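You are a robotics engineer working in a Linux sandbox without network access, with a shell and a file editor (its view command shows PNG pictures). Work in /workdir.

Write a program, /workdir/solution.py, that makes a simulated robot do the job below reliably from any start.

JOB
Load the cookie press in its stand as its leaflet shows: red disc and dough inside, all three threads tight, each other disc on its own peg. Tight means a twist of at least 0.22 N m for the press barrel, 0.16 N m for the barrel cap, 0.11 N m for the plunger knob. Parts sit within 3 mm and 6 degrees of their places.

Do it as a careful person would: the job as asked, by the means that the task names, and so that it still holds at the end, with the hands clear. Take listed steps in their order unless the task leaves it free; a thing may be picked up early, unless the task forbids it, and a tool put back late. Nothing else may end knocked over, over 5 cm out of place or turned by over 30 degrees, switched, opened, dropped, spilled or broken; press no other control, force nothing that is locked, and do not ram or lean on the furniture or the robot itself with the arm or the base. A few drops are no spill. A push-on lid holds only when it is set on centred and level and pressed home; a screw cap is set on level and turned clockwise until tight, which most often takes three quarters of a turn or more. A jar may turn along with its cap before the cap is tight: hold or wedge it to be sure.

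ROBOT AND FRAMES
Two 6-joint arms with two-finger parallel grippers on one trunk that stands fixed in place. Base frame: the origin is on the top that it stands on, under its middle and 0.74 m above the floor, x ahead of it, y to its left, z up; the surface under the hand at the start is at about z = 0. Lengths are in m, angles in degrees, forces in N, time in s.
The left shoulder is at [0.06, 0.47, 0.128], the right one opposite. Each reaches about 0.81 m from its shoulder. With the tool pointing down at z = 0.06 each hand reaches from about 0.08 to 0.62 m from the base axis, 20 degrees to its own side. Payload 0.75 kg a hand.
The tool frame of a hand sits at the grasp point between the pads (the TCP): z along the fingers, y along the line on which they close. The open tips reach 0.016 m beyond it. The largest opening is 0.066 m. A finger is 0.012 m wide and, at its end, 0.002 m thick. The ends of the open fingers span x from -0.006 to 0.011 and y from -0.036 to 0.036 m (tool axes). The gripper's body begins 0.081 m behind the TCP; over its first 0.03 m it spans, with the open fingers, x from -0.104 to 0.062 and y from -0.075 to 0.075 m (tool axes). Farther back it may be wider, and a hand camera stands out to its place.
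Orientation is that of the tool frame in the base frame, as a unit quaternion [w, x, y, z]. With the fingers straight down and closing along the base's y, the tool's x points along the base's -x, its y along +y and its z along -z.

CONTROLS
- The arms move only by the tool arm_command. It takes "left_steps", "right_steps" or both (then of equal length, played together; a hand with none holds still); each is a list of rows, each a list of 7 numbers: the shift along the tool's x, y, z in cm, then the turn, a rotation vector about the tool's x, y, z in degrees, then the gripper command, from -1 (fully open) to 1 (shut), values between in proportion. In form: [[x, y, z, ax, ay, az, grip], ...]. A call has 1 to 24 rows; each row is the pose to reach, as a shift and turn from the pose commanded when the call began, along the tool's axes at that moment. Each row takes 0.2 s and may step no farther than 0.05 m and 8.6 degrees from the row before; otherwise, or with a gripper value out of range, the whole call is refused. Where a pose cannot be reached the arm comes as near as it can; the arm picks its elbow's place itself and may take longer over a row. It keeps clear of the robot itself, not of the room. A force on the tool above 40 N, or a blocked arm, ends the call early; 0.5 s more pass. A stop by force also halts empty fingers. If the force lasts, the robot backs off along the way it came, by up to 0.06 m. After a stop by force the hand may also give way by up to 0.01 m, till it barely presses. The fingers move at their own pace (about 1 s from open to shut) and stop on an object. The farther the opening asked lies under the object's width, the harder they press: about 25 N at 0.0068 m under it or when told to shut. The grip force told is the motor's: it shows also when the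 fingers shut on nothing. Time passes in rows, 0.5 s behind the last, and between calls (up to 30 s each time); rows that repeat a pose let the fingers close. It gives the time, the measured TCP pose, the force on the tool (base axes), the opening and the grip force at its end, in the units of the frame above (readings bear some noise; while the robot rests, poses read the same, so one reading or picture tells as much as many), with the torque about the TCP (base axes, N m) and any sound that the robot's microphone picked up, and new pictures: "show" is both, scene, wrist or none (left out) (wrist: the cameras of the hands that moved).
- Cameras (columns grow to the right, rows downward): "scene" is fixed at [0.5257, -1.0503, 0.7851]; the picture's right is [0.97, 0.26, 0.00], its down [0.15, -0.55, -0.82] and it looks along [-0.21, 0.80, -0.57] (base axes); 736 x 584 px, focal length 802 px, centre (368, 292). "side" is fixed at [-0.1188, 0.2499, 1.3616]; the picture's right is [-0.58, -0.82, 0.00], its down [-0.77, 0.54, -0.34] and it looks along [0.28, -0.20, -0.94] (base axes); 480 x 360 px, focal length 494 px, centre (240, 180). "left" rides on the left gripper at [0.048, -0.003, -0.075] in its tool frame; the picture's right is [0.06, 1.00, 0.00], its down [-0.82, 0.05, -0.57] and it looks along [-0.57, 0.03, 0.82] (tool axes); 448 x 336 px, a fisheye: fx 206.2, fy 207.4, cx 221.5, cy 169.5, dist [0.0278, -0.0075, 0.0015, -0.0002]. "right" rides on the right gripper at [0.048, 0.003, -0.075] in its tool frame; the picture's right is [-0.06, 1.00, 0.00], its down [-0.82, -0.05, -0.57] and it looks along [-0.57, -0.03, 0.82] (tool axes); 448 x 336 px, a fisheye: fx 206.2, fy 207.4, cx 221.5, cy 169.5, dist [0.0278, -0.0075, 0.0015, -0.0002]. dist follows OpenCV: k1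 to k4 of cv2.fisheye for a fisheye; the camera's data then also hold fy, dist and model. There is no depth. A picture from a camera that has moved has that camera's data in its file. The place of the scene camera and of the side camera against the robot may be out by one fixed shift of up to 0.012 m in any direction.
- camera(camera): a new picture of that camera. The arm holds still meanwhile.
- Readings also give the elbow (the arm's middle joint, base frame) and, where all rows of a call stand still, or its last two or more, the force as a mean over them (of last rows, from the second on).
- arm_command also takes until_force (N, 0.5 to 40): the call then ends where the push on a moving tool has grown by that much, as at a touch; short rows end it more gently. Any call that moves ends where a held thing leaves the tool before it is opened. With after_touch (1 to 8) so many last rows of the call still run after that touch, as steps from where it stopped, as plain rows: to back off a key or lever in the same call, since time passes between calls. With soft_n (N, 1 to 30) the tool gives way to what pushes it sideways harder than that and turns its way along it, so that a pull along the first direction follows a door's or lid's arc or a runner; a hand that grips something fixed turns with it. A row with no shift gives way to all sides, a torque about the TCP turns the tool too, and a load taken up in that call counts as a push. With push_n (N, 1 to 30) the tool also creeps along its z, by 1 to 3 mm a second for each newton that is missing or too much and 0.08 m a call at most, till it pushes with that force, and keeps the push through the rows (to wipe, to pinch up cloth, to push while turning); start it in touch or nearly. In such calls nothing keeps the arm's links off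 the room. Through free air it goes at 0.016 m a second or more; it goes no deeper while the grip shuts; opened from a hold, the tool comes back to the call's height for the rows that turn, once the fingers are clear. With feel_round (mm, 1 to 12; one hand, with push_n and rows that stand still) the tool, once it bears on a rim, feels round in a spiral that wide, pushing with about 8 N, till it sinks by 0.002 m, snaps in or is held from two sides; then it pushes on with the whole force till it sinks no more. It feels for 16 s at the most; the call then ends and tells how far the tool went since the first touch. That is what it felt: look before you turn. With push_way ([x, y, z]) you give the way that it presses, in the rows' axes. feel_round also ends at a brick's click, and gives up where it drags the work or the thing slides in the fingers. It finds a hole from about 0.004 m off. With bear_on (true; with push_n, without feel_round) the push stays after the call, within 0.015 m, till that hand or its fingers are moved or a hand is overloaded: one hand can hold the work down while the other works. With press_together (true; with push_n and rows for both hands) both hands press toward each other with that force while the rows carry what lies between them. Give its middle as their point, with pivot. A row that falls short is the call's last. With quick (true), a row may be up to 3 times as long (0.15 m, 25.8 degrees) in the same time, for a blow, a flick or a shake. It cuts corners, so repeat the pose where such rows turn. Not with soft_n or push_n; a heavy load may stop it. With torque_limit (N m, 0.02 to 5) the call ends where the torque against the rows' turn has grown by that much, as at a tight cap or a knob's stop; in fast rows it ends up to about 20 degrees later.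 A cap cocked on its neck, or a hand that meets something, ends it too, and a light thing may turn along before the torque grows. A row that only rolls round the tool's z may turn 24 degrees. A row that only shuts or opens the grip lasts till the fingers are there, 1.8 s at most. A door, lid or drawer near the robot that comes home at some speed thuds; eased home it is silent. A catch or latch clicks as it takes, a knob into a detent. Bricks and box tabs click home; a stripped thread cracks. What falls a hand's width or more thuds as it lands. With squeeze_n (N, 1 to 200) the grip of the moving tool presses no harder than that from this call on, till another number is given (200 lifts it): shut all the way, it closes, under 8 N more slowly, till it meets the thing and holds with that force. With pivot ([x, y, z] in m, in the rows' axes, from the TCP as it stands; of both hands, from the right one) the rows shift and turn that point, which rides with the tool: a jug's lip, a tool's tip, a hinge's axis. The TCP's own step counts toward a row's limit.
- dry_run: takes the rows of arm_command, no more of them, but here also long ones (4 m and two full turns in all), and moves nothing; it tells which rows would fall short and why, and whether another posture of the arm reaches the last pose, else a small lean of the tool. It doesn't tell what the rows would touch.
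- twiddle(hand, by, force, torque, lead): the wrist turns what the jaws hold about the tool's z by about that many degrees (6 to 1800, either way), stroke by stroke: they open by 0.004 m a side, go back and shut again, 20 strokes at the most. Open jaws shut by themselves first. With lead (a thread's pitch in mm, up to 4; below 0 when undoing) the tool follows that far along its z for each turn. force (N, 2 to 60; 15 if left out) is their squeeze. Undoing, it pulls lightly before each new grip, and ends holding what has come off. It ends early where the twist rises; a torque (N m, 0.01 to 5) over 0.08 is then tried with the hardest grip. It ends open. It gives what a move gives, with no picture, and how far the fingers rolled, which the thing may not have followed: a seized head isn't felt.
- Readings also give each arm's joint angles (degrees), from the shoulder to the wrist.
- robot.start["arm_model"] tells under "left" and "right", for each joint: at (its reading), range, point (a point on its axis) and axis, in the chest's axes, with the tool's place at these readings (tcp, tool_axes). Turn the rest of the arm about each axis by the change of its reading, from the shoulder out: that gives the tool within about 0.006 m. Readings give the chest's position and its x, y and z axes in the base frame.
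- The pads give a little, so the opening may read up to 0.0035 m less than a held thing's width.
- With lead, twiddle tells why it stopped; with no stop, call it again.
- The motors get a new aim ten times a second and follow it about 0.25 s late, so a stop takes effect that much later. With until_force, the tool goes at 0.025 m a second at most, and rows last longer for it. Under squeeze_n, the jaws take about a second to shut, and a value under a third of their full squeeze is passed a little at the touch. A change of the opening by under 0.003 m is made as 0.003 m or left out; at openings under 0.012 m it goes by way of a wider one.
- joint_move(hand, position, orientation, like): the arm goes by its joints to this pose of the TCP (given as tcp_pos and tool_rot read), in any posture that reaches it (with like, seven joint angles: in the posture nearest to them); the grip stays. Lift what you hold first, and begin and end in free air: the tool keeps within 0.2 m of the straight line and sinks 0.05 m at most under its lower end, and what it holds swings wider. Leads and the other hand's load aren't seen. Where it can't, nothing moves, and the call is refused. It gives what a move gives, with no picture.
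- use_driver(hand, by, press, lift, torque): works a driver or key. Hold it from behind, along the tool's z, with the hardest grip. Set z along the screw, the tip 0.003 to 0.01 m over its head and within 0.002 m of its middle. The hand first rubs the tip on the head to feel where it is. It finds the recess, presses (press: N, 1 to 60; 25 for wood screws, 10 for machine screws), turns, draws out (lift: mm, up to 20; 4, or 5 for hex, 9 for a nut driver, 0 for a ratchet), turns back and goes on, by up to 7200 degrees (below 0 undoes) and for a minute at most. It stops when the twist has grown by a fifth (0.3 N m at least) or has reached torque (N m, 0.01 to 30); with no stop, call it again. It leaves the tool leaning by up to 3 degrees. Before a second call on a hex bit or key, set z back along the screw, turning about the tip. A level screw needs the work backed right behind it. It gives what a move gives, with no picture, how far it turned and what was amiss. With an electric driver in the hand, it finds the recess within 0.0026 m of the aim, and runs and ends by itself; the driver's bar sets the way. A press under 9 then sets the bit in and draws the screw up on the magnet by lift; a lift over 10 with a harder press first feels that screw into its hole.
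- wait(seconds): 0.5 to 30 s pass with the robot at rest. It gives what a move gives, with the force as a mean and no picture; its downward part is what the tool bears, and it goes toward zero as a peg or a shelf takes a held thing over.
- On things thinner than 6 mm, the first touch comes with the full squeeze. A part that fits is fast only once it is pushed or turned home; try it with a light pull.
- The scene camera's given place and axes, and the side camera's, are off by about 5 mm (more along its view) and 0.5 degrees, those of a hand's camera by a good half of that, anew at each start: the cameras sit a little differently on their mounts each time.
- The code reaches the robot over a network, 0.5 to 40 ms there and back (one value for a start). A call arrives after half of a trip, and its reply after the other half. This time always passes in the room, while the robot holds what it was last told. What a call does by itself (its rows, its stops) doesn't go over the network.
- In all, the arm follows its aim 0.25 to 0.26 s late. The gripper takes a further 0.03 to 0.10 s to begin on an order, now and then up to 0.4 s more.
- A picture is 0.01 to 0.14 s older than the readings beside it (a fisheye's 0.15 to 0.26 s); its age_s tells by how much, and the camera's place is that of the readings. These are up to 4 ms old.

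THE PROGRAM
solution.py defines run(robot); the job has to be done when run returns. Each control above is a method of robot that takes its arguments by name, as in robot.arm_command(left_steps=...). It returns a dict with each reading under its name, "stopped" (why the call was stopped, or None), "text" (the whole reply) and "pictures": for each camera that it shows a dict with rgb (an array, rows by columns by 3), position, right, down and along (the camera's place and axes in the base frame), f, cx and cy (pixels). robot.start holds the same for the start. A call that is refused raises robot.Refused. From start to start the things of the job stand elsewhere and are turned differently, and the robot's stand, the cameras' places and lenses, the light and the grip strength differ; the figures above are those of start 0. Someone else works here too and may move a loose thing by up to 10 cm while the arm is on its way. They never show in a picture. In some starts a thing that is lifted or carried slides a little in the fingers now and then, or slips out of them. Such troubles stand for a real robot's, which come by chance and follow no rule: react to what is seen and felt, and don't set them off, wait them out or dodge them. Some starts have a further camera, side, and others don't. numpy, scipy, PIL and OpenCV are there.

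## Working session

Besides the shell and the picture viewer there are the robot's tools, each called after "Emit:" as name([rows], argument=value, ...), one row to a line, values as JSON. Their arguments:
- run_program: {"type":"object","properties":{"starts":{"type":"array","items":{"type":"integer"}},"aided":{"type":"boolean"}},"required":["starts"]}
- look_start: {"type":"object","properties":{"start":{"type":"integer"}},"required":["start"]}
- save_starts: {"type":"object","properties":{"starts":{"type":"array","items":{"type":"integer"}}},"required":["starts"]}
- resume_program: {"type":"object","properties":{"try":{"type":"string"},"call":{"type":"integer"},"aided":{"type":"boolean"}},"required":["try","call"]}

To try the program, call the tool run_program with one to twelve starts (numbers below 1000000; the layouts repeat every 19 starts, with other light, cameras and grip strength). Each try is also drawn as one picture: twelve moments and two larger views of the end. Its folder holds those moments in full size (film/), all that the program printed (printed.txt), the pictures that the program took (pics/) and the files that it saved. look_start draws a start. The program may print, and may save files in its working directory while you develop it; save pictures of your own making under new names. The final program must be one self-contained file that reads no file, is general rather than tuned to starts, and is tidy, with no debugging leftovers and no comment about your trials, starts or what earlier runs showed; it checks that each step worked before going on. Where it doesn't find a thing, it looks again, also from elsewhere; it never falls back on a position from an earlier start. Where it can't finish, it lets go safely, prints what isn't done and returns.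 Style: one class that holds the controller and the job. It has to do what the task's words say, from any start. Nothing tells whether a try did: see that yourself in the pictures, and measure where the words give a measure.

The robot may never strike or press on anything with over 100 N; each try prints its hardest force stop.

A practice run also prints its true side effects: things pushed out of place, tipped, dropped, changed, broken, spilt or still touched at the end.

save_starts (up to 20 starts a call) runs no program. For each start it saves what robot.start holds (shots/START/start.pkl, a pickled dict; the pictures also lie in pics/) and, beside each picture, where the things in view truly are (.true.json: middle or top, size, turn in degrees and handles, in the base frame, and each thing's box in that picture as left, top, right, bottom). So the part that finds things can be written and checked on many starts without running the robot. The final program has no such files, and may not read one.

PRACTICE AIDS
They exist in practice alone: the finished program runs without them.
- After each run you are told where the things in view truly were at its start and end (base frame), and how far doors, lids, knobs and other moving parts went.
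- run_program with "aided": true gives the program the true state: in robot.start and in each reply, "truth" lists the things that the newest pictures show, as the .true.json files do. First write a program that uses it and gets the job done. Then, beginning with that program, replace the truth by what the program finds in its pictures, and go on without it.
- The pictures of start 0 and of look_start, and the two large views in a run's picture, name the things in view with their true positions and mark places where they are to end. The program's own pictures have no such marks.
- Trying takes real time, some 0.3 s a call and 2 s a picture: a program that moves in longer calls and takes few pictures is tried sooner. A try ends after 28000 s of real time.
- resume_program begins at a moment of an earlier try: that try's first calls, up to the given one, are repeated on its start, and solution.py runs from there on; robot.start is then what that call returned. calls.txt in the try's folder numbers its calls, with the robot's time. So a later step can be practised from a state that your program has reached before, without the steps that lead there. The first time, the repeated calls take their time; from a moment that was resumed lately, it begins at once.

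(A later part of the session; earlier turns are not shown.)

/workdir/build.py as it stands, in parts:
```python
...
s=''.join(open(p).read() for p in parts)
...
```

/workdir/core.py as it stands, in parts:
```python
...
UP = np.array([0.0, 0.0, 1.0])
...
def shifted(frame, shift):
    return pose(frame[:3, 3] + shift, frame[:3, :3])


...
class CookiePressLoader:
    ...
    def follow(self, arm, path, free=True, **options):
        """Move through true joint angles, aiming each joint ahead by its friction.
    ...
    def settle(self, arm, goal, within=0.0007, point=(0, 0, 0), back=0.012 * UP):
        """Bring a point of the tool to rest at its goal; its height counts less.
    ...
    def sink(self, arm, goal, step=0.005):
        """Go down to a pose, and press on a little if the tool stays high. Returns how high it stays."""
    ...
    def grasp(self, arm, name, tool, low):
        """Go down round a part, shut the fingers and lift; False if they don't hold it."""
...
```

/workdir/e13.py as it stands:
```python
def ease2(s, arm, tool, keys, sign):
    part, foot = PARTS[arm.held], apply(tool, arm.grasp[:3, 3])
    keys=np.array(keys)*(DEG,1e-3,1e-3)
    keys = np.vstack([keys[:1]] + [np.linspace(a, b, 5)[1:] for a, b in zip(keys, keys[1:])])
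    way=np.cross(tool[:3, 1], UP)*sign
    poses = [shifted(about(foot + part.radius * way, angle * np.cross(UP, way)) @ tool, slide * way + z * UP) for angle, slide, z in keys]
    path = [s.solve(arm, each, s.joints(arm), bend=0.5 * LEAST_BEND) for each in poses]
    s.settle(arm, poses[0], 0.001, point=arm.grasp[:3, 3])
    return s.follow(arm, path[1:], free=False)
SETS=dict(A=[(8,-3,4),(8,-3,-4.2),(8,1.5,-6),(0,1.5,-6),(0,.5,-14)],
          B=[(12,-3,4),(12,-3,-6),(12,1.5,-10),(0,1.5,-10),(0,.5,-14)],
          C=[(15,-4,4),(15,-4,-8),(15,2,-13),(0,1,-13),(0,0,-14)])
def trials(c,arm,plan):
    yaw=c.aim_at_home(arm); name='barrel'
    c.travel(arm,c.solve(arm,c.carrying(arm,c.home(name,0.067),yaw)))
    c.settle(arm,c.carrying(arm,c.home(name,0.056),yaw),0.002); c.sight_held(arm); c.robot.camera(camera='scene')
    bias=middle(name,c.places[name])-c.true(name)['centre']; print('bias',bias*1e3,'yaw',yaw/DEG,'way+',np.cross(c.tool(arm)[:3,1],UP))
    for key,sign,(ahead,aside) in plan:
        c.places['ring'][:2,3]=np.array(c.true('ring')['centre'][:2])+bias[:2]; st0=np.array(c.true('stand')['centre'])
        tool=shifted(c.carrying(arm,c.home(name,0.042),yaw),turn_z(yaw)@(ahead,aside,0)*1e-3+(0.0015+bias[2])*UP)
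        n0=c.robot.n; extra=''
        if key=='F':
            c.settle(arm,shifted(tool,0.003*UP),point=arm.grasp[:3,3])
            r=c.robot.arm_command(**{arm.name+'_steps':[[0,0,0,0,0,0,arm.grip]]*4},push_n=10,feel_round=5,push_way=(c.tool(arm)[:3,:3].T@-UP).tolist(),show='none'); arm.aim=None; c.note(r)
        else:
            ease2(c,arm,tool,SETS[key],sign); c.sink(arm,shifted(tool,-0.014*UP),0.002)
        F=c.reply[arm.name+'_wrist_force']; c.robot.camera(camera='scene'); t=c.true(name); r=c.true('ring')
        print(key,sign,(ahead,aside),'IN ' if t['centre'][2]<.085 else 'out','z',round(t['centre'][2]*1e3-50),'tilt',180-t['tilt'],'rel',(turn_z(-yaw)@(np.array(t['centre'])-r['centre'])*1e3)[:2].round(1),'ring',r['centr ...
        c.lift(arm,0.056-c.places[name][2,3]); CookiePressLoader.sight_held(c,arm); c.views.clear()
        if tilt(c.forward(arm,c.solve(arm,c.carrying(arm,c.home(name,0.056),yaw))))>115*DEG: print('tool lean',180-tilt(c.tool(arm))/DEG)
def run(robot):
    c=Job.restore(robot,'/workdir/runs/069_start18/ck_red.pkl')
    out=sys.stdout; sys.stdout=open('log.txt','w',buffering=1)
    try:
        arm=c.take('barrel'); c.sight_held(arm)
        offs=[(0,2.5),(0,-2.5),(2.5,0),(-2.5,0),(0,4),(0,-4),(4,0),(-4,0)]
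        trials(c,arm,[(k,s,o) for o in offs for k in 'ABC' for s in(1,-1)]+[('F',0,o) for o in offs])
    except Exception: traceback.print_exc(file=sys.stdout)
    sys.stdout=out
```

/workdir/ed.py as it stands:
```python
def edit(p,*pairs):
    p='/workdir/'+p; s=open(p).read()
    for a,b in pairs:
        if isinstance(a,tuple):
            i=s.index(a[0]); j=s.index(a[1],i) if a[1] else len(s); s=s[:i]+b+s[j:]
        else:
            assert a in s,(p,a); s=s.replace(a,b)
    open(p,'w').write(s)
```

```bash
cd /workdir; cat src/d_see2.py src/e_hands.py src/g_job.py src/z_run.py
```

```text
    # ------------------------------------------------------------ finding and measuring things

    def survey(self, shift=0.0):
        """Look over the whole table and find the leaflet and every loose part."""
        views = []
        for arm in self.arms:
            self.park(self.other(arm))
            for x, y in ((0.56, 0), (0.5, 0.1), (0.5, 0.3), (0.3, 0.3), (0.3, 0.1), (0.1, 0.1), (0.1, 0.28)):
                with suppress(Trouble):
                    target = np.array([x + shift, (y + shift) * arm.side, 0])
                    views.append(self.overlook(arm, target, (0.32, 0.36), (0, 10, 20, 30, 40, 50, -20, -30)))
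        if self.leaflet is None:
            guesses = likely_poses(views, leaflet_shape, pose(), np.arange(-14, 15, 2) * DEG, LEAFLET_AREA, 0.004)
            fits = [fit(views, leaflet_shape, guess, (0.01, 0.02, 1e-4, 1e-4, 1e-4, 0.05)) for _, guess in guesses]
            self.leaflet = best_supported(fits).pose
        loose = [name for name in PARTS if name not in self.placed and all(arm.held != name for arm in self.arms)]
        missing = [name for name in loose if not self.spot(views, name)]
        discs = [frame[:2, 3] for name, frame in self.places.items() if name != "dough" and self.on_tray(frame)]
        if len(discs) > 1:
            self.rails = np.linalg.svd(discs - np.mean(discs, axis=0))[2][0]
        return missing

    def spot(self, views, name, bounds=TABLE):
        """Search pictures for a loose part and note its place; False if it isn't there."""
        across, up = np.meshgrid(np.linspace(-1, 1, 9), np.linspace(0, 1, 7))
        sheet = np.stack([up * LEAFLET_DEPTH, across * LEAFLET_HALF_WIDTH, up * LEAFLET_HEIGHT], axis=-1).reshape(-1, 3)
        views = [self.without(hide(view, apply(self.leaflet, sheet)), self.placed) for view in views]
        shape, best, place = part_shape(name), 0.65, None
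        for rank, (rest, yaws) in enumerate(resting_poses(name)):
            for score, guess in likely_poses(views, shape, rest, yaws, bounds, count=8):
                centre = middle(name, guess)
                rim = circle(0.028, min(centre[2], 0.015), None, centre=centre[:2], count=12).points
                showing = [view for view in views if sample(view.free, project(view, rim)[None]).mean() > 0.8]
                fits = [fit([view], shape, guess, AFAR, (4, 2.5, 2.5), pose(centre))
                        for view in sorted(showing, key=lambda view: length(view.pose[:3, 3] - centre))[:3]]
                if fits:
                    scatter = length(np.std([each.pose[:3, 3] for each in fits], axis=0))
                    merit = np.mean([each.share for each in fits]) + 0.3 * score - 15 * scatter - 0.05 * rank
                    if merit > best:
                        best, place = merit, best_supported(fits).pose
        if place is None:
            return False
        if name == "barrel" and place[:3, 2] @ self.places.get(name, place)[:3, 2] < 0:
            place = place @ END_FOR_END
        self.places[name] = place
        self.lost.discard(name)
        return True

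    def search(self, arm, name):
        """Find a part that isn't where it was: first near there, then all over the table."""
        with suppress(Trouble, KeyError):
            centre = middle(name, self.places[name]) * (1, 1, 0)
            views = [self.look(arm), self.overlook(arm, centre, (0.3, 0.26, 0.34))]
            if self.spot(views, name, centre[:2] + [[-0.16], [0.16]]):
                return
        if all(name in self.survey(shift) for shift in (0.0, 0.05, -0.05)):
            raise Trouble(f"the {name} part is not to be seen")

    def fit_part(self, view, name, doubt):
        return best_supported(fit([view], part_shape(name), self.places[name], doubt, reaches)
                              for reaches in ((5, 2.5, 2.5), (14, 8, 4, 2.5, 2.5)))

    def sight(self, view, name, doubt):
        """A part's pose as a picture shows it, or None if it isn't near its place."""
        seen = self.fit_part(view, name, doubt)
        return seen.pose if shows(name, seen) else None

    def sight_held(self, arm):
        """Measure how the held part sits between the pads, where it may have slid or turned."""
        view = self.look(arm)
        shape = held_dough_shape(arm.grasp[1, :3], arm.gap) if arm.held == "dough" else part_shape(arm.held)
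        pads, grasp = view.tool @ pose(PAD), pose(-PAD) @ arm.grasp
        fits = [fit([view], shape, pads @ grasp, GRIPPED, (6, 3, 2.5), pads)]
        if fits[0].share < 0.85:
            slides = 0.005 * np.array([(0, 0, 0), (1, 0, 0), (-1, 0, 0), (0, 0, 1), (0, 0, -1), (0, 0, 2)])
            fits += [fit([view], shape, pads @ pose(slide, turn_y(angle * DEG)) @ grasp, GRIPPED, (8, 4, 2.5), pads)
                     for slide, angle in product(slides, (0, -12, 12, -24, 24))]
        changes = [as_nudge(inverse(pads) @ each.pose @ inverse(grasp)) for each in fits]
        best = fits[np.argmax([each.share - 8 * length(x[:3]) - 0.25 * length(x[3:]) for each, x in zip(fits, changes)])]
        if shows(arm.held, best):
            arm.grasp, self.places[arm.held] = inverse(view.tool) @ best.pose, best.pose

    def sight_rod(self, arm):
        """Measure the plunger's rod across the line of sight of the last picture, and return its place."""
        view, frame = self.without(arm.view, [arm.held]), self.places["plunger"]
        pivot = on_table(*frame[:2, 3], heading(frame[:3, 3] - view.pose[:3, 3]))
        seen = fit([view], rod_shape, frame, (1e-4, 0.003, 1e-4, 1e-4, 1e-4, 1e-4), (9, 5, 2.5, 2.5), pivot)
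        if seen.support > 3:
            self.places["plunger"] = seen.pose
        return self.places["plunger"][:3, 3].copy()

    def fit_stand(self, view):
        view, level = self.without(view, self.placed), on_table(*self.stand[:2, 3], heading(self.stand[:, 0]))
        return best_supported(fit([view], stand_shape, level, STANDING, reaches) for reaches in ((3, 2.5, 2.5), (8, 4, 2.5, 2.5)))

    def stand_has_moved(self, arm):
        """Whether the last picture, taken past a held part, shows that the stand isn't at its place."""
        seen = self.fit_stand(self.without(arm.view, [arm.held]))
        return seen.visible > 20 and (seen.share < 0.4 or length((seen.pose - self.stand)[:2, 3]) > 0.008)

    def track_stand(self, view):
        """Update the place of the stand and of all that is on it; False if it isn't near its place."""
        seen = self.fit_stand(view)
        if seen.share < 0.65 or seen.support < 15:
            return False
        self.move_stand(seen.pose)
        return True

    def move_stand(self, frame):
        stand = on_table(*frame[:2, 3], heading(frame[:, 0]), frame[2, 3])
        for name in self.placed:
            self.places[name] = stand @ inverse(self.stand) @ self.places[name]
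        self.stand = stand

    def search_stand(self, arm):
        """Look from farther off for a stand that has been moved, with all that is on it."""
        before = self.stand
        for shift in 0.08 * np.array([(0, 0, 0), (1, 0, 0), (-1, 0, 0), (0, 1, 0), (0, -1, 0)]):
            with suppress(Trouble):
                view = self.overlook(arm, before[:3, 3] + shift, (0.33, 0.3, 0.27), (0, 10, 20, 30, 40))
                guess, best, found = stand_guess(view), 0.65, before
                for each in (guess, guess @ on_table(0, 0, np.pi)):
                    self.move_stand(each)
                    seen = self.fit_stand(view)
                    merit = seen.share + 0.05 * each[:3, 0] @ before[:3, 0]
                    if seen.support > 35 and merit > best:
                        best, found = merit, seen.pose
                self.move_stand(found)
                if found is not before:
                    return
        raise Trouble("the stand is not to be seen")

    def view_stand(self, arm, point, pitches, yaw=None):
        """A close picture of a point of the stand's frame, wherever the stand may have got to."""
        for distance in (0.17, 0.2, 0.23):
            view = self.overlook(arm, apply(self.stand, point), distance + np.array([0, 0.03, 0.07, 0.11]), pitches, yaw)
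            if self.track_stand(view):
                return view
            self.search_stand(arm)
        raise Trouble("the stand does not keep its place")

    def sight_placed(self, view, name):
        """Measure a part that is in the stand, and return the middle of its top."""
        seen = self.sight(view, name, SEATED)
        if seen is None:
            raise Trouble(f"the {name} part is not in its place")
        self.places[name][:2, 3] = apply(seen, PARTS[name].height * UP)[:2]
        return self.places[name][:2, 3].copy()

    def is_seated(self, arm, name):
        """Look whether a part sits in its place, in doubt from a second side. If it lies near it instead, that is noted."""
        part = PARTS[name]
        seat = THREADS[name].seat if name in self.tight else part.seat
        point = np.array([*PEGS.get(name, (WELL_X, 0)), seat + part.height / 2])
        for aside in (0, 50 * DEG * arm.side):
            view = self.view_stand(arm, point, (30, 15, 45, 0), self.bearing(arm, apply(self.stand, point)) + aside)
            self.places[name] = self.home(name, seat)
            if self.shows_seated(view, name):
                return True
        return False

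    def shows_seated(self, view, name):
        """The red disc may still hang aslant: the barrel's rim presses it down, or else cannot reach its own seat."""
        frame = self.places[name]
        if name == "red":
            return tint(view, "red", shifted(frame, PARTS[name].height * UP), 0.019) > 0.5
        if name == "dough":
            return tint(view, "red", frame, 0.019) < 0.16 and tint(view, "wood", shifted(frame, PARTS[name].height * UP), 0.01) > 0.15
        upright, cocked = (self.fit_part(view, name, doubt) for doubt in (UPRIGHT, COCKED))
        seen = upright if upright.support > 0.85 * cocked.support else cocked
        if not shows(name, seen):
            return False
        error = (seen.pose - frame)[:3, 3]
        play = 0.0035 if name in ("ring", "barrel") else 0.006
        if length(error[:2]) < play and abs(error[2]) < 0.0045 and tilt(seen.pose) < 5 * DEG:
            return True
        self.places[name] = seen.pose
        return False

    # ------------------------------------------------------------ choosing grasps

    def stance(self, arm, frame, grasp, rise, ignore, gap=OPENING):
        """The best tool pose for holding a part at `frame`, with a free way up by `rise`, and its cost.

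        On the drainer, fingers that close along its rails would land on them.
        """
        rails = self.rails * (abs(frame[2, 3] - DRAINER_TOP) < 0.003)
        best = SimpleNamespace(cost=np.inf)
        for spin in np.arange(0, 360, 15) * DEG:
            tool = frame @ on_table(0, 0, spin) @ inverse(grasp)
            path = [self.solve(arm, shifted(tool, z * UP)) for z in (0, rise / 2, rise)]
            if abs(tool[2, 1]) > 0.2 or any(q is None for q in path):
                continue
            q = np.array(path)
            cost = (0.8 * np.abs(q[:, 3]).max() + 0.25 * np.abs(q[:, 5]).max() + 6 * max(abs(rails @ tool[:2, 1]) - 0.55, 0)
                    + 6 * max(25 * DEG - np.abs(q[:, 4]).min(), 0) + 2 * max(30 * DEG - q[:, 2].min(), 0))
            if cost < best.cost and np.ptp(q, axis=0).max() < 50 * DEG:
                room = self.clearance(arm, path, ignore, gap, landing=True).min()
                cost += 150 * max(0.015 - room, 0) if room > 0.001 else np.inf
                if cost < best.cost:
                    best = SimpleNamespace(cost=cost, tool=tool, spin=spin, q=path[0], room=room)
        return best

    # ------------------------------------------------------------ the job

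    def put(self, name):
        """Take a part, bring it to its place and see that it sits there."""
        if name in self.lost or name not in self.places:
            arm = min(self.arms, key=lambda each: length(self.tool(each)[:3, 3] - self.places.get(name, self.stand)[:3, 3]))
            last = self.places.get(name)
            if last is not None and self.on_stand(last):
                if self.is_seated(arm, name):
                    return self.placed.append(name)
                self.places[name] = last
            self.search(arm, name)
        arm = self.take(name)
        self.insert(arm)
        if name == "red" and not self.is_seated(arm, "ring"):
            self.lose(name)
            self.placed.remove("ring")
            self.reject("ring")
        if not self.is_seated(arm, name):
            self.reject(name)
        self.placed.append(name)

    def reject(self, name):
        """A part has to be put in again, and looked for first unless it was seen beside its seat."""
        if np.allclose(self.places[name], self.home(name, PARTS[name].seat)):
            self.lose(name)
        raise Trouble(f"the {name} part does not sit in its place")

    def withdraw(self):
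        """Free both hands and draw them back, the higher one first."""
        for arm in self.arms:
            if arm.held:
                self.set_down(arm)
            self.set_fingers(arm, OPENING)
        for arm in sorted(self.arms, key=lambda each: -self.tool(each)[2, 3]):
            with suppress(Trouble):
                self.park(arm)

    def attempt(self, step):
        """Do a step, and after trouble withdraw and begin it again."""
        for number in range(1, ATTEMPTS + 1):
            try:
                if number > 1:
                    self.withdraw()
                return step()
            except (Trouble, self.robot.Refused) as trouble:
                if number == ATTEMPTS:
                    raise
                print(f"Trying again: {trouble}.")

    def steps_left(self):
        """What the leaflet still asks for, in its order."""
        return [(verb, name) for name in PARTS for verb, done in (("put", self.placed), ("screw", self.tight))
                if name not in done and (verb == "put" or name in THREADS)]

    def advance(self):
        verb, name = self.steps_left()[0]
        (self.put if verb == "put" else self.screw)(name)

    def load_press(self):
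        self.attempt(self.calibrate)
        self.attempt(self.survey)
        for _ in range(2 * len(PARTS)):
            if self.steps_left():
                self.attempt(self.advance)

    def work(self):
        """Do the job; whatever comes of it, end with empty hands that are out of the way."""
        try:
            self.load_press()
        except (Trouble, self.robot.Refused) as trouble:
            print(f"Giving up: {trouble}.")
        with suppress(Trouble, self.robot.Refused):
            self.withdraw()
        undone = [f"{verb} the {name} part" for verb, name in self.steps_left()]
        print(f"Not done: {', '.join(undone)}." if undone else "The cookie press is loaded.")


def run(robot):
    CookiePressLoader(robot).work()
```

```bash
cd /workdir; cat src/f_screw.py; cat x2.py e5.py build.py
```

```text
    # ------------------------------------------------------------ screwing

    def sweeps(self, arm, name):
        """For a hand that turns a part: each lean with its postures in clockwise order, None where there is none."""
        frame = pose(self.places[name][:3, 3])
        for lean in np.array([0, 12, 22, 35]) * DEG:
            grasp = grasp_frame(THREADS[name].grip, lean, TURNING_PAD)
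            spins = self.bearing(arm, frame[:3, 3]) + np.arange(160, -161, -10) * DEG
            tools = [frame @ on_table(0, 0, spin) @ inverse(grasp) for spin in spins]
            postures = [self.solve(arm, tool) if self.solve(arm, shifted(tool, 0.045 * UP)) is not None else None for tool in tools]
            postures = [q if q is not None and abs(q[4]) > 20 * DEG
                        and self.clearance(arm, [q], ["arm", *self.placed], OPENING)[0] > 0.01 else None for q in postures]
            yield lean, postures

    def holds(self, arm, name):
        """The ways in which a hand can come in from the side and hold a thread's base."""
        thread = THREADS[name]
        frame = on_table(*self.places[name][:2, 3])
        for lean, aside, climb in product(thread.leans, np.arange(-75, 76, 15) * DEG, (0.01, 0.035)):
            yaw = self.bearing(arm, frame[:3, 3]) + aside
            tool = frame @ on_table(0, 0, yaw + np.pi * (lean < 0)) @ inverse(grasp_frame(thread.height, lean * DEG, thread.pad))
            back = turn_z(yaw) @ (-0.06, 0, climb)
            path = [self.solve(arm, shifted(tool, share * back)) for share in (0, 0.5, 1)]
            if all(q is not None for q in path) and np.ptp(path, axis=0).max() < 45 * DEG:
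                room = self.clearance(arm, path, ["arm", thread.base, "red", "dough"], PARTS[thread.base].opening, True).min()
                cost = 0.5 * abs(path[0][3]) + 6 * max(20 * DEG - abs(path[0][4]), 0) + 150 * max(0.012 - room, 0) + 20 * climb
                if room > 0.001:
                    yield SimpleNamespace(arm=arm, tool=tool, back=back, q=path[0], cost=cost)

    def choose_screwing(self, name):
        """The holding hand's way in, and the turning hand's first posture and stroke beside it."""
        best = SimpleNamespace(cost=np.inf)
        for arm in self.arms:
            holds = list(self.holds(self.other(arm), name))
            for lean, postures in self.sweeps(arm, name):
                spheres = [None if q is None else self.spheres(arm, q, OPENING) for q in postures]
                for hold in holds:
                    others = self.spheres(hold.arm, hold.q, PARTS[THREADS[name].base].opening)
                    first = None
                    for k, own in enumerate(spheres):
                        if own is None or (length(own[:, None, :3] - others[:, :3]) - own[:, 3:] - others[:, 3]).min() < 0.01:
                            first = None
                        elif first is None or np.abs(postures[k] - postures[k - 1]).max() > 25 * DEG:
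                            first = k
                        elif k - first > 4 and (cost := hold.cost + 4 * lean + 25 / (k - first)) < best.cost:
                            best = SimpleNamespace(cost=cost, arm=arm, hold=hold, q=postures[first], stroke=(k - first) * 10 * DEG)
        if np.isinf(best.cost):
            raise Trouble(f"the hands cannot get at the {name} part together")
        return best

    def wind_up(self, arm, name, path, pushing):
        """Turn on step by step till the wrist feels the twist that is wanted.

        A stop on torque is of no use here: the hand runs past it and comes back, which loosens the thread.
        """
        thread = THREADS[name]
        twists = [0] * thread.readings
        for q in path:
            self.follow(arm, [q], free=False)
            twists.append(self.reply[arm.name + "_wrist_torque"][2])
            if np.mean(twists[-thread.readings:]) > (RUNNING_TORQUE if pushing else thread.torque):
                return True
        return False

    def stroke(self, arm, holder, name, tool, angle, manner):
        """Grip a part and turn it clockwise: "run" it down briskly, "wind" it up, or "push" on it while winding.

        Returns whether the twist ended the stroke.
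        """
        thread = THREADS[name]
        pitch = (PARTS[name].seat - thread.seat) / thread.turns / (2 * np.pi)
        if self.sink(arm, tool) > 0.004:
            raise Trouble(f"the fingers do not get round the {name} part")
        self.set_fingers(arm, 0)
        before = self.tool(arm)
        self.press(arm, 0.002)
        self.set_fingers(holder, 0)
        for hand, part in ((arm, name), (holder, thread.base)):
            if abs(hand.gap - PARTS[part].width + 0.001) > 0.004:
                raise Trouble(f"the {hand.name} hand does not hold the {part} part")
        axis, path = apply(before, (0, 0, TURNING_PAD[2])), [self.joints(arm)]
        for turned in np.linspace(0, angle, 2 + int(angle / ((7 if manner == "run" else 4) * DEG)))[1:]:
            push = np.interp(turned / DEG, (0, 30, 100), (0, 0.01, 0.023)) if manner == "push" else 0
            goal = shifted(about(axis, -turned * UP) @ before, -(0.002 + pitch * turned + push) * UP)
            q = self.solve(arm, goal, path[-1], bend=0.5 * LEAST_BEND)
            if q is None or np.abs(q - path[-1]).max() > 25 * DEG:
                break
            path.append(q)
        if manner == "run":
            ended = "torque" in (self.follow(arm, path[1:], free=False, torque_limit=RUNNING_TORQUE) or "")
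        else:
            ended = self.wind_up(arm, name, path[1:], manner == "push")
        turned = (heading(before[:3, 1]) - heading(self.tool(arm)[:3, 1]) + 10 * DEG) % (2 * np.pi) - 10 * DEG
        self.turns[name] += turned / (2 * np.pi)
        self.set_fingers(holder, PARTS[thread.base].opening)
        self.set_fingers(arm, OPENING)
        return ended

    def screw(self, name):
        """Bring one hand in to hold a thread's base while the other turns the part tight."""
        thread, mark = THREADS[name], "barrel" if name == "barrel" else "cap"
        plan = self.choose_screwing(name)
        arm, holder = plan.arm, plan.hold.arm
        self.park(arm)
        self.set_fingers(arm, OPENING)
        self.set_fingers(holder, PARTS[thread.base].opening)
        planned = self.places[name][:3, 3].copy()
        view = self.view_stand(holder, np.array([WELL_X, 0, thread.height]), (30, 15, 45, 0))
        shift = np.r_[self.sight_placed(view, mark) - planned[:2], 0]
        if length(shift) > 0.008:
            raise Trouble(f"the {mark} part has moved")
        hold = shifted(plan.hold.tool, shift)
        self.travel(holder, self.solve(holder, shifted(hold, plan.hold.back)))
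        try:
            for share in (0.7, 0):
                self.settle(holder, shifted(hold, share * plan.hold.back), back=0.2 * plan.hold.back)
            grasp = inverse(self.forward(arm, plan.q)) @ pose(planned)
            twisted = self.turn_tight(arm, holder, name, mark, plan.q, grasp, plan.stroke)
        finally:
            self.set_fingers(holder, PARTS[thread.base].opening)
            self.set_fingers(arm, OPENING)
            self.lift(arm, 0.03)
            self.glide(holder, shifted(hold, plan.hold.back), 0.01, free=False)
        self.places[name] = self.home(name, thread.seat)
        self.tight.append(name)
        self.withdraw()
        stands_high = not self.is_seated(arm, name) and self.places[name][2, 3] - self.stand[2, 3] > thread.seat + 0.0045
        if stands_high or not twisted:
            self.tight.remove(name)
            self.placed.remove(name)
            self.turns[name] = 0.0
            raise Trouble(f"the {name} part turns without its thread")

    def turn_tight(self, arm, holder, name, mark, q, grasp, angle):
        """Run a part down its thread stroke by stroke, and wind it up when it is near its seat; False if no twist is felt.

        The plunger's thin rod slips in the holding hand before the knob is tight, so the knob gets
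        two more strokes with a growing push: then the dough holds the plunger's head as well.
        """
        thread, part = THREADS[name], PARTS[name]
        low = part.height - thread.grip + 0.012
        self.travel(arm, self.solve(arm, shifted(pose(self.places[name][:3, 3]) @ inverse(grasp), (low + 0.012) * UP), q, bend=0.5 * LEAST_BEND))
        manners = ["run", "wind"] + ["push"] * 2 * (name == "knob")
        for _ in range(3 + len(manners) + int(max(thread.turns - self.turns[name], 0) * 2 * np.pi / angle)):
            left = (thread.turns - self.turns[name]) * 2 * np.pi
            if manners[0] == "run" and left < 30 * DEG:
                del manners[0]
            axis = self.sight_placed(self.without(self.look(arm), [name] if name != mark else []), mark)
            foot = np.interp(self.turns[name], (0, thread.turns), (part.seat, thread.seat))
            self.places[name] = on_table(*axis, z=self.stand[2, 3] + foot)
            tool = self.places[name] @ inverse(grasp)
            self.settle(arm, shifted(tool, low * UP), 0.0007 if name == "cap" else 0.0012)
            wanted = left - 12 * DEG if manners[0] == "run" else 100 * DEG
            if self.stroke(arm, holder, name, tool, min(angle, wanted), manners[0]) or manners[0] == "push":
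                del manners[0]
            self.lift(arm, low + 0.012 - self.miss(arm, tool)[2])
            if not manners:
                return True
            self.swing(arm, self.solve(arm, shifted(tool, (low + 0.012) * UP), q, bend=0.5 * LEAST_BEND))
        return False

_fit=fit; FITLOG=[]
def fit(views,shape,frame,doubt,*a,**k):
    r=_fit(views,shape,frame,doubt,*a,**k); FITLOG.append(r); return r
def lastfits(n=2): return ' '.join(f'{r.share:.2f}/{r.visible:.0f}' for r in FITLOG[-n:])
class Job(Dev):
    def rel(s,name):
        t,st=s.true(name),s.true('stand')
        if not t or not st: return None
        F=on_table(*st['centre'][:2],st['yaw']*DEG); p=apply(inverse(F),t['centre'])[:2]-PEGS.get(name,(WELL_X,0))
        return f"{name} {(p*1000).round(1)} z{t['foot_top_z'][0]*1000:.0f} t{t['tilt']} y{t['yaw']:.0f}"
    def report(s,*names):
        s.robot.camera(camera='scene'); print('  TRUTH',' | '.join(str(s.rel(n)) for n in names or s.placed))
    def err(s,name,F):
        t,st=s.true(name),s.true('stand')
        if not t or F is None: return None
        return ((middle(name,F)-t['centre'])*1000).round(1)
    def sight(s,view,name,doubt):
        r=super().sight(view,name,doubt); s.views[-1]['tag']=name; s.views[-1]['seen']=r
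        print(f'   [{s.robot.n}] sight',name,lastfits(),'err',s.err(name,r),'tilt',None if r is None else round(tilt(r)/DEG,1)); return r
    def sight_held(s,arm):
        g=arm.grasp; r=super().sight_held(arm); n=arm.held; s.views[-1]['tag']='held'; s.views[-1]['seen']=s.places[n]; t=s.true(n)
        print(f'   [{s.robot.n}] held',n,lastfits(),'change',((apply(arm.grasp,PARTS[n].grip*UP)-apply(g,PARTS[n].grip*UP))*1000).round(1),round(length(arm.grasp[:3,2]-g[:3,2])/DEG,1),'err',s.err(n,s.places[n]),'foot',round(s.places[n][2,3]*1000,1),'tilt',round(tilt(s.places[n])/DEG,1),t and t['tilt'],'F',s.reply[arm.name+'_wrist_force']); return r
    def track_stand(s,view):
        r=super().track_stand(view); st=s.true('stand')
        print(f'   [{s.robot.n}] stand',r,lastfits(2),'err',((s.stand[:3,3]-[*st['centre'][:2],0])*1000).round(1),round(wrapped(heading(s.stand[:,0])-st['yaw']*DEG)/DEG,1)); return r
    def choose_grasp(s,name,frame,homeward=True):
        p=super().choose_grasp(name,frame,homeward)
        if sys._getframe(1).f_code.co_name=='take': print(' plan',name,round(p.cost,2),*(() if np.isinf(p.cost) else (p.arm.name,'lean',round(np.arctan2(-p.grasp[0,2],-p.grasp[2,2])/DEG))))
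        return p
    def choose_screwing(s,name):
        p=super().choose_screwing(name); print(' plan screw',name,round(p.cost,2),p.arm.name,'lean',round(180-tilt(s.forward(p.arm,p.q))/DEG),'stroke',round(p.stroke/DEG),'holder',(p.hold.q/DEG).round(),'lean',round(180-tilt(p.hold.tool)/DEG)); return p
    def stroke(s,arm,holder,name,tool,angle,winding):
        t=s.turns[name]; r=super().stroke(arm,holder,name,tool,angle,winding); x=s.robot.log[-3][3]; print(f'   [{s.robot.n}] stroke',round((s.turns[name]-t)*360),r,'wind',winding,'Fz',x[arm.name+'_wrist_force'][2],'Mz',x[arm.name+'_wrist_torque'][2],'gf',x[arm.name+'_gripper_force'],x[holder.name+'_gripper_force'],end=''); s.report(name,THREADS[name].base); return r
    def wind_up(s,arm,name,path,p):
        k=len(s.robot.log); r=super().wind_up(arm,name,path,p); L=[x[3] for x in s.robot.log[k:]]
        print('   wind',name,r,'M',[round(100*x[arm.name+'_wrist_torque'][2]) for x in L],'H',[round(-100*x[s.other(arm).name+'_wrist_torque'][2]) for x in L[-5:]],'F',[round(x[arm.name+'_wrist_force'][2]) for x in L[::3]]); return r
    def survey(s,*a):
        r=super().survey(*a); print(' survey missing',r,' '.join(f'{n}:{length(s.err(n,F)):.0f}' for n,F in s.places.items() if s.true(n))); return r
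    def put(c,n):
        super().put(n); c.report(); c.checkpoint(n)
    def screw(c,n):
        super().screw(n); c.report(); c.checkpoint(n+'_tight')
    def sight_rod(s,arm):
        b=s.places['plunger'][:3,3].copy(); r=super().sight_rod(arm); print(f'   [{s.robot.n}] rod',lastfits(1),((r-b)*1e3).round(1),'err',s.err('plunger',s.places['plunger'])); return r
    def stand_has_moved(s,arm):
        r=super().stand_has_moved(arm); print(f'   [{s.robot.n}] moved?',r,lastfits(1),((best_supported(FITLOG[-2:]).pose-s.stand)[:3,3]*1e3).round(1)); return r
    def barrel_has_caught(s,arm):
        r=super().barrel_has_caught(arm); print(f'   [{s.robot.n}] caught?',r,lastfits(3),[float(round((f.pose[2,3]-s.stand[2,3])*1e3,1)) for f in FITLOG[-3:]],s.rel('barrel')); return r
    def shows_seated(s,v,name):
        F=s.places[name]; r=super().shows_seated(v,name); x=''; s.views[-1]['tag']=name; s.views[-1]['seen']=s.places[name]
        if name in('red','dough'): x=s.rel(name)
        else: x=' '.join(f"{f.share:.2f}/{f.visible:.0f}{((f.pose-F)[:3,3]*1e3).round(1)}t{tilt(f.pose)/DEG:.1f}" for f in (max(FITLOG[-4:-2],key=lambda e:e.support),max(FITLOG[-2:],key=lambda e:e.support)))
        print(f'   [{s.robot.n}] seated?',name,r,x); return r
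    def search_stand(s,arm):
        print(f'   [{s.robot.n}] search_stand'); super().search_stand(arm); print('   found',lastfits(2))
    def load_press(c):
        if not c.arms[1].calibrated: c.attempt(c.calibrate); c.checkpoint('cal')
        if not c.places: c.attempt(c.survey); c.checkpoint('survey')
        for _ in range(20):
            if c.steps_left(): c.attempt(c.advance)
def drive(c):
    t0=time.time(); out=sys.stdout; sys.stdout=open('log.txt','w',buffering=1)
    try: c.work(); c.report()
    except Exception: traceback.print_exc(file=sys.stdout,chain=False); c.checkpoint('fail')
    sys.stdout.close(); sys.stdout=out; c.dump(); L=open('log.txt').read().split('\n')
    print('\n'.join([l[:150] for l in L if l.startswith(('Trying','Giving','Not done','The cookie','REFUSED'))][:12]+[l[:400] for l in L[-2:-1]]))
    print('real',round(time.time()-t0),'calls',c.robot.n,'t',c.reply['t'])
def run(robot):
    drive(Job(robot))
import sys,glob
parts=sorted(glob.glob('src/[a-y]_*.py'))
s=''.join(open(p).read() for p in parts)
open('core.py','w').write(s)
if len(sys.argv)>1: s+='\n'+open('devbase.py').read()+''.join('\n'+open(f).read() for f in sys.argv[1:])
else: s+=open('src/z_run.py').read()
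open('solution.py','w').write(s)
```

```bash
cd /workdir; cat devbase.py; cat t62.py; cat src/d_see.py | sed -n 1,144p
```

```text
import pickle, time, traceback, copy, sys
np.set_printoptions(suppress=True, linewidth=200, precision=2)
class Spy:
    """logs calls"""
    def __init__(s, robot):
        s._r=robot; s.start=robot.start; s.Refused=robot.Refused; s.n=0; s.log=[]; s.truth={}
        for t in robot.start.get('truth') or []: s.truth[t['name']]=t
    def __getattr__(s, name):
        f=getattr(s._r,name)
        def g(**k):
            try: o=f(**k)
            except s.Refused as e:
                print('REFUSED',name,e,{a:np.round(b,3).tolist() for a,b in k.items() if a in('position','like')}); raise
            s.n+=1
            for t in o.get('truth') or []: s.truth[t['name']]=t
            s.log.append((s.n,name,k,{a:b for a,b in o.items() if a not in('pictures','truth')}))
            extra=[l for l in o['text'].split('\n') if not l.startswith(('t:','left_','right_','chest','taken')) and 'joints allow' not in l]
            if extra and name!='dry_run': print(f'   [{s.n} {name} t={o.get("t")}]',' | '.join(extra)[:400])
            return o
        return g
class Dev(CookiePressLoader):
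    def __init__(s, robot):
        s.views=[]
        super().__init__(Spy(robot))
    def look(s, arm, *a, **k):
        v=super().look(arm,*a,**k); v.n=s.robot.n; v.held=arm.held; v.grasp=arm.grasp; v.gap=arm.gap
        d=dict(vars(v)); d['arm']=arm.name; d['rgb']=np.clip(v.rgb,0,255).astype(np.uint8); d['free']=v.free.astype(np.uint8); d['truth']=dict(s.robot.truth); d['stand']=s.stand; d['places']=dict(s.places); d['t']=s.reply['t']
        s.views.append(d)
        return v
    def dump(s):
        import gzip
        with gzip.open('dev.pkl.gz','wb',compresslevel=1) as f: pickle.dump(dict(views=s.views,log=s.robot.log,start={k:v for k,v in s.robot.start.items() if k!='pictures'},arms=s.arms),f)
    def checkpoint(s,tag):
        d={k:v for k,v in vars(s).items() if k not in('robot','views')}
        for a in s.arms: a.view=None
        pickle.dump((d,s.robot.n,s.robot.truth),open(f'ck_{tag}.pkl','wb')); print(f'== checkpoint {tag} call {s.robot.n} t={s.reply["t"]}')
    @classmethod
    def restore(cls,robot,path):
        s=cls.__new__(cls); d,n,truth=pickle.load(open(path,'rb')); vars(s).update(d); s.robot=Spy(robot); s.robot.n=n; s.robot.truth=truth; s.views=[]
        return s
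    NAMES=dict(stand='press stand',ring='nose ring',barrel='press barrel',dough='chilled dough log',plunger='press plunger',cap='barrel cap',knob='plunger knob',leaflet='press leaflet',red='red disc',blue='blue disc',green='green disc',yellow='yellow disc',saucer='white saucer',drainer='ribbed drainer')
    def true(s,name): return s.robot.truth.get(s.NAMES[name])
    def true_frame(s,name):
        t=s.true(name)
        if t is None: return None
        R=turn_z(t['yaw']*DEG)@turn_y(t['tilt']*DEG) if t['tilt']>45 else turn_z(t['yaw']*DEG)
        return pose(np.array(t['centre'])-R[:,2]*PARTS[name].height/2,R)
    def cheat(s):
        for n in PARTS:
            f=s.true_frame(n)
            if f is not None: s.places[n]=f
        t=s.true('leaflet')
        if t: s.leaflet=on_table(t['centre'][0],t['centre'][1],(t['yaw']+90)*DEG)@on_table(-0.0965,0)
    def tell(s,*names,cam='scene'):
        s.robot.camera(camera=cam)
        for n in names:
            t=s.true(n); print('   truth',n,{k:v for k,v in t.items() if k not in('name','box','size')})
    def say(s,arm,tag=''):
        r=s.reply; T=s.tool(arm)
        print(f'{tag} [{s.robot.n}] t={r["t"]} tcp {(T[:3,3]*1000).round(1)} z-axis {(T[:2,2]/DEG).round(1)} F {r[arm.name+"_wrist_force"]} M {r[arm.name+"_wrist_torque"]} gap {arm.gap*1000:.1f} gf {r[arm.name+"_gripper_force"]} stop {r["stopped"]}')
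from lib2 import *
import re,os
for f in sorted(glob.glob('runs/06[0-9]_start*')+glob.glob('runs/07*_start*')):
    if not os.path.exists(f+'/log.txt'): continue
    L=open(f+'/log.txt').read().split('\n'); ring=None; hover=None
    for k,l in enumerate(L):
        m=re.search(r'sight ring .* err \[(.*)\]',l)
        if m: ring=np.array(m[1].split(),float)
        m=re.search(r'\] stand True .* err \[(.*)\]',l)
        if m: st=np.array(m[1].split(),float)
        m=re.search(r'\[(\d+)\] held (red|barrel) .* ([\d.]+) err \[(.*)\] foot ([\d.]+) tilt ([\d.]+) (\d+) F \[(.*)\]',l)
        if m and m[2]==sys.argv[1] and float(m[5])<48 and ring is not None:
            e=np.array(m[4].split(),float); out=next((x[x.index('seated? red'):] if 'seated? red' in x else '' for x in L[k:k+8] if 'seated? red' in x),'')
            print(f[5:],m[1],'rel',(ring-e)[:2].round(1),'relstand',(st-e)[:2].round(1),'foot',m[5],'true',round(float(m[5])-e[2],1),'tilt',m[6],m[7],'turned',m[3],'Fz',m[8].split(',')[2],out)

    # ------------------------------------------------------------ seeing

    def look(self, arm):
        """A picture from a hand's camera, taken at rest."""
        self.note(self.robot.wait(seconds=0.5))
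        picture = self.robot.camera(camera=arm.name)["pictures"][arm.name]
        axes = Rotation.from_matrix(np.c_[picture["right"], picture["down"], picture["along"]]).as_matrix()
        view = SimpleNamespace(
            arm=arm, read=arm.read, rgb=picture["rgb"], margin=3 if arm.calibrated else 9,
            seat=inverse(self.forward(arm, arm.read)) @ pose(picture["position"], axes),
            focal=np.array([picture["f"], picture["fy"]]), centre=np.array([picture["cx"], picture["cy"]]),
            lens=np.r_[picture["dist"][::-1], 1.0])
        view.pose = self.camera_pose(view, arm.offsets, arm.mount)
        view.tool = self.tool(arm)
        view.free = open_pixels(view, view.tool, arm.gap)
        view.rgb = balanced(view.rgb, view.free)
        arm.view = view
        return view

    def camera_pose(self, view, offsets, mount):
        return self.forward(view.arm, view.read + offsets) @ view.seat @ nudge(mount)

    def viewpoint(self, arm, target, axes, distance, sight=(-0.27, 0, 0.96)):
        """A clear posture with these tool axes that has a point along `sight` from the camera, or None."""
        q = self.solve(arm, pose(target - axes @ (CAMERA + distance * np.array(sight)), axes))
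        return q if q is not None and abs(q[4]) > 15 * DEG and self.clearance(arm, [q])[0] > 0.025 else None

    def overlook(self, arm, target, distances, pitches=(0, 15, 30, 45, -20), yaw=None):
        """A picture of a point, taken past the fingers and past what they hold."""
        yaw = self.bearing(arm, target) if yaw is None else yaw
        sights = [(-0.1, 0.56, 0.82), (-0.1, -0.56, 0.82)] if arm.held else [(-0.27, 0, 0.96)]
        for aside, pitch, distance, sight in product((0, 30, -30, 60, -60), pitches, distances, sights):
            q = self.viewpoint(arm, target, pointing(yaw + aside * DEG, pitch * DEG), distance, sight)
            if q is not None:
                self.travel(arm, q)
                arm.view = self.without(self.look(arm), [arm.held] if arm.held else [])
                return arm.view
        raise Trouble(f"the {arm.name} camera has no view of {target.round(2)}")

    def without(self, view, names):
        for name in names:
            view = hide(view, apply(self.places[name], hull_points(name)))
        return view

    def bearing(self, arm, point):
        return heading(point[:2] - arm.shoulder[:2])

    def sight_stand(self, view, guess=None):
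        """The stand's pose as one picture shows it, or None."""
        if guess is None:
            guess = stand_guess(view)
            guesses, reaches = [guess, guess @ on_table(0, 0, np.pi)], (14, 10, 6, 4, 2.5, 2.5)
        else:
            guesses, reaches = [guess], (10, 6, 4, 2.5, 2.5)
        fits = [fit([view], stand_shape, each, [0.02] * 3 + [0.08] * 3, reaches) for each in guesses]
        best = best_supported(fits)
        return best if best.support > 85 and best.share > 0.72 else None

    def adjust(self, sightings):
        """Fit joint offsets, camera mounts and the stand's place to its sightings; returns how far each is off."""
        stand = self.stand
        spread = np.r_[np.tile(np.r_[np.array([1, 1, 1.5, 3, 3, 3]) * DEG, 0.002, 0.002, 0.003, [0.4 * DEG] * 3], 2), 1, 1, 1]

        def errors(x):
            frame = on_table(*x[24:26]) @ stand @ on_table(0, 0, x[26])
            rows = []
            for view, seen, weight in sightings:
                own = x[:12] if view.arm is self.arms[0] else x[12:24]
                measured = self.camera_pose(view, own[:6], own[6:]) @ seen
                error = weight @ np.r_[frame[:3, 3] - measured[:3, 3], as_nudge(frame @ inverse(measured))[3:]]
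                rows.append(error / (1 + error @ error / 30) ** 0.25)
            return np.r_[np.concatenate(rows), x / spread]

        start = np.r_[np.concatenate([np.r_[arm.offsets, arm.mount] for arm in self.arms]), 0, 0, 0]
        result = least_squares(errors, start, x_scale=np.minimum(spread, 0.01), max_nfev=12)
        for arm, own in zip(self.arms, result.x[:24].reshape(2, 12)):
            arm.offsets, arm.mount = own[:6], own[6:]
        self.stand = on_table(*result.x[24:26]) @ stand @ on_table(0, 0, result.x[26])
        return np.array([length((self.camera_pose(view, view.arm.offsets, view.arm.mount) @ seen - self.stand)[:2, 3])
                         for view, seen, _ in sightings])

    def record(self, view, sighting):
        """What `adjust` needs of a sighting: the stand in the camera's frame and the weight of that."""
        floor = np.diag([0.00015] * 3 + [0.05 * DEG] * 3) ** 2
        spread = np.linalg.inv(sighting.information + np.eye(6)) + floor
        return view, inverse(view.pose) @ sighting.pose, np.linalg.cholesky(np.linalg.inv(spread)).T

    def find_stand(self, arm):
        """Look over the table from one place after another till the stand shows whole."""
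        targets = [np.array([x, y * arm.side, 0]) for x, y in ((0.27, 0), (0.25, 0.12), (0.35, 0), (0.17, 0), (0.3, -0.1), (0.3, 0.25))]
        if self.stand is not None:
            targets.insert(0, self.stand[:3, 3])
        for target in targets:
            for _ in range(2):
                postures = [self.viewpoint(arm, target, pointing(self.bearing(arm, target), pitch * DEG), distance)
                            for pitch in (0, 10, 20, 30) for distance in (0.3, 0.26, 0.34)]
                postures = [q for q in postures if q is not None]
                if not postures:
                    break
                self.travel(arm, postures[0])
                view = self.look(arm)
                sighting = self.sight_stand(view)
                if sighting:
                    return view, sighting
                target = stand_guess(view)[:3, 3]
        raise Trouble("the stand is not to be seen")

    def show_stand(self, arm, sightings):
        """Show a hand's camera the stand from many sides; False if the stand has moved meanwhile."""
        for spin, pitch, lean in ((0, 10, 25), (60, 30, 10), (115, 5, 0), (60, 0, -15), (0, 40, 0), (0, -8, 0),
                                  (-60, 0, 15), (-115, 5, 0), (-60, 30, -10), (0, 10, -25)):
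            target = apply(self.stand, STAND_TOP * UP)
            postures = [self.viewpoint(arm, target, turn_z(self.bearing(arm, target)) @ turn((lean * DEG, 0, 0))
                                       @ pointing(0, (pitch + more) * DEG) @ turn_z(spin * DEG), distance)
                        for more in (0, 8, 16, 24) for distance in (0.23, 0.26, 0.3)]
            postures = [q for q in postures if q is not None]
            if postures:
                self.travel(arm, postures[0])
                view = self.look(arm)
                sighting = self.sight_stand(view, self.stand) or self.sight_stand(view)
                if sighting:
                    sightings.append(self.record(view, sighting))
                    if self.adjust(sightings).max() > 0.012:
                        return False
        return sum(view.arm is arm for view, _, _ in sightings) > 5

    def calibrate(self):
        """Learn how the readings are off. The first arm also looks last, to be sure that the stand kept still."""
        for _ in range(5):
            sightings = []
            for turn_number, arm in enumerate(self.arms + self.arms[:1]):
                self.park(self.other(arm))
                view, sighting = self.find_stand(arm)
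                if not sightings:
                    self.stand = on_table(*sighting.pose[:2, 3], heading(sighting.pose[:, 0]))
                sightings.append(self.record(view, sighting))
                misfits = self.adjust(sightings)
                if turn_number == 2 and misfits[-1] < 0.002 and np.sort(misfits)[-3] < 0.002:
                    return
                if turn_number == 2 or not self.show_stand(arm, sightings):
                    break
                arm.calibrated = True
        raise Trouble("the arms could not be calibrated")
```

```bash
cd /workdir; python3 t62.py red; cat src/b_vision2.py | sed -n 1,51p; grep -n "ring" src/b_vision.py
```

```text
067_start10 242 rel [-0.9 -0.1] relstand [-0.4  1.1] foot 41.0 true 42.0 tilt 2.0 2 turned 2.1 Fz  0.9 seated? red True red [-1.1 -0.6] z25 t0 y-58
067_start12 206 rel [-0.6 -1. ] relstand [-0.3 -0.3] foot 41.9 true 42.0 tilt 1.8 2 turned 2.0 Fz  -0.6 seated? red True red [1.3 0.7] z25 t0 y-62
067_start13 250 rel [-0.4 -0.6] relstand [-0.3 -1. ] foot 41.6 true 42.0 tilt 0.1 2 turned 0.4 Fz  6.8 seated? red True red [-1.4 -2. ] z25 t0 y-32
067_start15 185 rel [-0.2 -2.2] relstand [-0.1 -0.1] foot 40.9 true 42.0 tilt 0.2 0 turned 0.2 Fz  0.8 seated? red True red [1. 0.] z25 t0 y18
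068_start14 196 rel [-0.7 -0.4] relstand [-0.2 -0.1] foot 41.3 true 42.0 tilt 2.4 1 turned 2.5 Fz  5.2 seated? red True red [ 0.5 -0.5] z25 t0 y-45
068_start17 221 rel [-0.8 -1.6] relstand [-0.7 -2.5] foot 40.2 true 41.0 tilt 0.5 2 turned 0.5 Fz  0.3 seated? red True red [1. 0.] z25 t0 y-65
068_start18 190 rel [ 0.5 -0.5] relstand [0.3 0.2] foot 41.3 true 43.0 tilt 0.6 1 turned 0.5 Fz  -1.2 seated? red True red [1.9 0.5] z25 t0 y-44
068_start32 198 rel [ 0.4 -1.4] relstand [ 0.2 -0.6] foot 42.3 true 42.0 tilt 2.4 1 turned 2.5 Fz  -0.2 seated? red True red [-0.1 -1.4] z25 t0 y-30
069_start18 189 rel [-0.1 -0.9] relstand [ 0.6 -0.6] foot 40.7 true 42.0 tilt 0.8 0 turned 0.4 Fz  2.6 seated? red True red [-1.1  0.6] z25 t0 y-47
069_start24 194 rel [-0.9 -0.4] relstand [-0.6  0.3] foot 42.5 true 43.0 tilt 0.9 3 turned 1.6 Fz  6.8 seated? red False red [-1.3  1. ] z18 t27 y-58
069_start27 198 rel [-0.6 -0.5] relstand [-0.3  0.1] foot 40.1 true 40.0 tilt 0.6 2 turned 0.7 Fz  -1.0 seated? red True red [ 0.6 -0. ] z25 t0 y-73
069_start35 198 rel [-0.2 -0.4] relstand [0.4 0.1] foot 41.5 true 42.0 tilt 0.5 1 turned 0.9 Fz  12.9 seated? red True red [-0.4  0.1] z25 t0 y-33


def leaflet_shape(eye):
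    foot = np.array([[0, LEAFLET_HALF_WIDTH, 0], [0, -LEAFLET_HALF_WIDTH, 0]])
    rise = 0.2 * np.array([LEAFLET_DEPTH, 0, LEAFLET_HEIGHT])
    return [line(foot[0], foot[1], "light", spacing=0.02), line(foot[0] + rise, foot[0], "light", spacing=0.012),
            line(foot[1], foot[1] + rise, "light", spacing=0.012)]


def likely_poses(views, shape, rest, yaws=(0,), bounds=TABLE, cell=0.002, count=4):
    """Where on the table the pictures agree best with a shape that rests in the pose `rest`, best first."""
    curves = shape(apply(inverse(rest), UP))
    marks = [(each.colour.replace("any", "light"), point, np.cross(UP, rest[:3, :3] @ tangent)) for each in curves
             for point, tangent in zip(apply(rest, each.points), each.tangents)]
    marks = [mark for mark in marks if length(mark[2]) > 1e-6]
    marks = marks[::1 + len(marks) // 36]
    border = int(max(length(point[:2]) for _, point, _ in marks) / cell) + 3
    padded = bounds + border * cell * np.array([[-1], [1]])
    grid = table_grid(cell, 0, padded)[border:-border, border:-border]
    rows, columns = grid.shape[:2]
    scores, weights = np.zeros((len(yaws), rows, columns), np.float32), np.full((rows, columns), 0.05, np.float32)

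    def window(image, shift):
        column, row = np.round(shift[:2] / cell).astype(int) + border
        return image[row:row + rows, column:column + columns]

    for view in views:
        planes = {}
        for colour, z in {(colour, round(point[2], 3)) for colour, point, _ in marks}:
            pixels = project(view, table_grid(cell, z, padded))
            image = sample(blurred(channel(view, colour), 0.6), pixels)
            planes[colour, z] = [cv2.Sobel(image, -1, *order, scale=1 / 8) * (sample(view.free, pixels) > 0.99)
                                 for order in ((1, 0), (0, 1))]
        weight = sample(view.free, project(view, grid + rest[2, 3] * UP)) * (0.3 / length(grid - view.pose[:3, 3])) ** 4
        weights += weight
        for score, yaw in zip(scores, yaws):
            total = np.zeros((rows, columns), np.float32)
            for colour, point, inward in marks:
                way = turn_z(yaw) @ inward / length(inward)
                along_x, along_y = (window(image, turn_z(yaw) @ point) for image in planes[colour, round(point[2], 3)])
                across = cv2.addWeighted(along_x, way[0], along_y, way[1], 0)
                along = cv2.addWeighted(along_x, way[1], along_y, -way[0], 0)
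                total += np.clip((across - np.abs(along)) / 4, 0, 1)
            score += weight * cv2.dilate(total, np.ones((3, 3))) / len(marks)
    scores /= weights
    poses = []
    for _ in range(count):
        turned, row, column = np.unravel_index(scores.argmax(), scores.shape)
        poses.append((scores.max(), on_table(*grid[row, column, :2], yaws[turned]) @ rest))
        scores[:, length(grid - grid[row, column]) < 0.02] = 0
    return poses
144:    def ring(eye):
162:    return {"ring": ring, "barrel": barrel, "plunger": plunger, "cap": cap}.get(name, lambda eye: outline(eye, PROFILES[name], colour))
```

```bash
cd /workdir; python3 - <<'E'
from ed import edit
edit('e13.py',
("    s.settle(arm, poses[0], 0.001, point=arm.grasp[:3, 3])\n    return s.follow(arm, path[1:], free=False)","    if any(q is None for q in path): return False\n    s.settle(arm, poses[0], 0.001, point=arm.grasp[:3, 3])\n    s.follow(arm, path[1:], free=False); return True"),
("ease2(c,arm,tool,SETS[key],sign); c.sink(arm,shifted(tool,-0.014*UP),0.002)","if not ease2(c,arm,tool,SETS[key],sign): print(key,sign,'unreachable'); continue\n            c.sink(arm,shifted(tool,-0.014*UP),0.002)"),
("for key,sign,(ahead,aside) in plan:","for key,sign,(ahead,aside,high) in plan:"),
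("(0.0015+bias[2])*UP","(high*1e-3+bias[2])*UP"),
("print(key,sign,(ahead,aside),","print(key,sign,(ahead,aside,high),"),
("C=[(15,-4,4),(15,-4,-8),(15,2,-13),(0,1,-13),(0,0,-14)])","C=[(12,-5,4),(12,-5,-7),(12,2,-8),(0,1.5,-9),(0,0,-14)])"),
("offs=[(0,2.5),(0,-2.5),(2.5,0),(-2.5,0),(0,4),(0,-4),(4,0),(-4,0)]","offs=[(0,2.5,3),(0,-2.5,3),(2.5,0,3),(-2.5,0,3),(0,-2.5,0),(0,4,1),(0,-4,1),(3.5,0,0),(-3.5,0,0)]"),
)
E
python3 build.py x2.py e13.py
```

```text
(no output)
```

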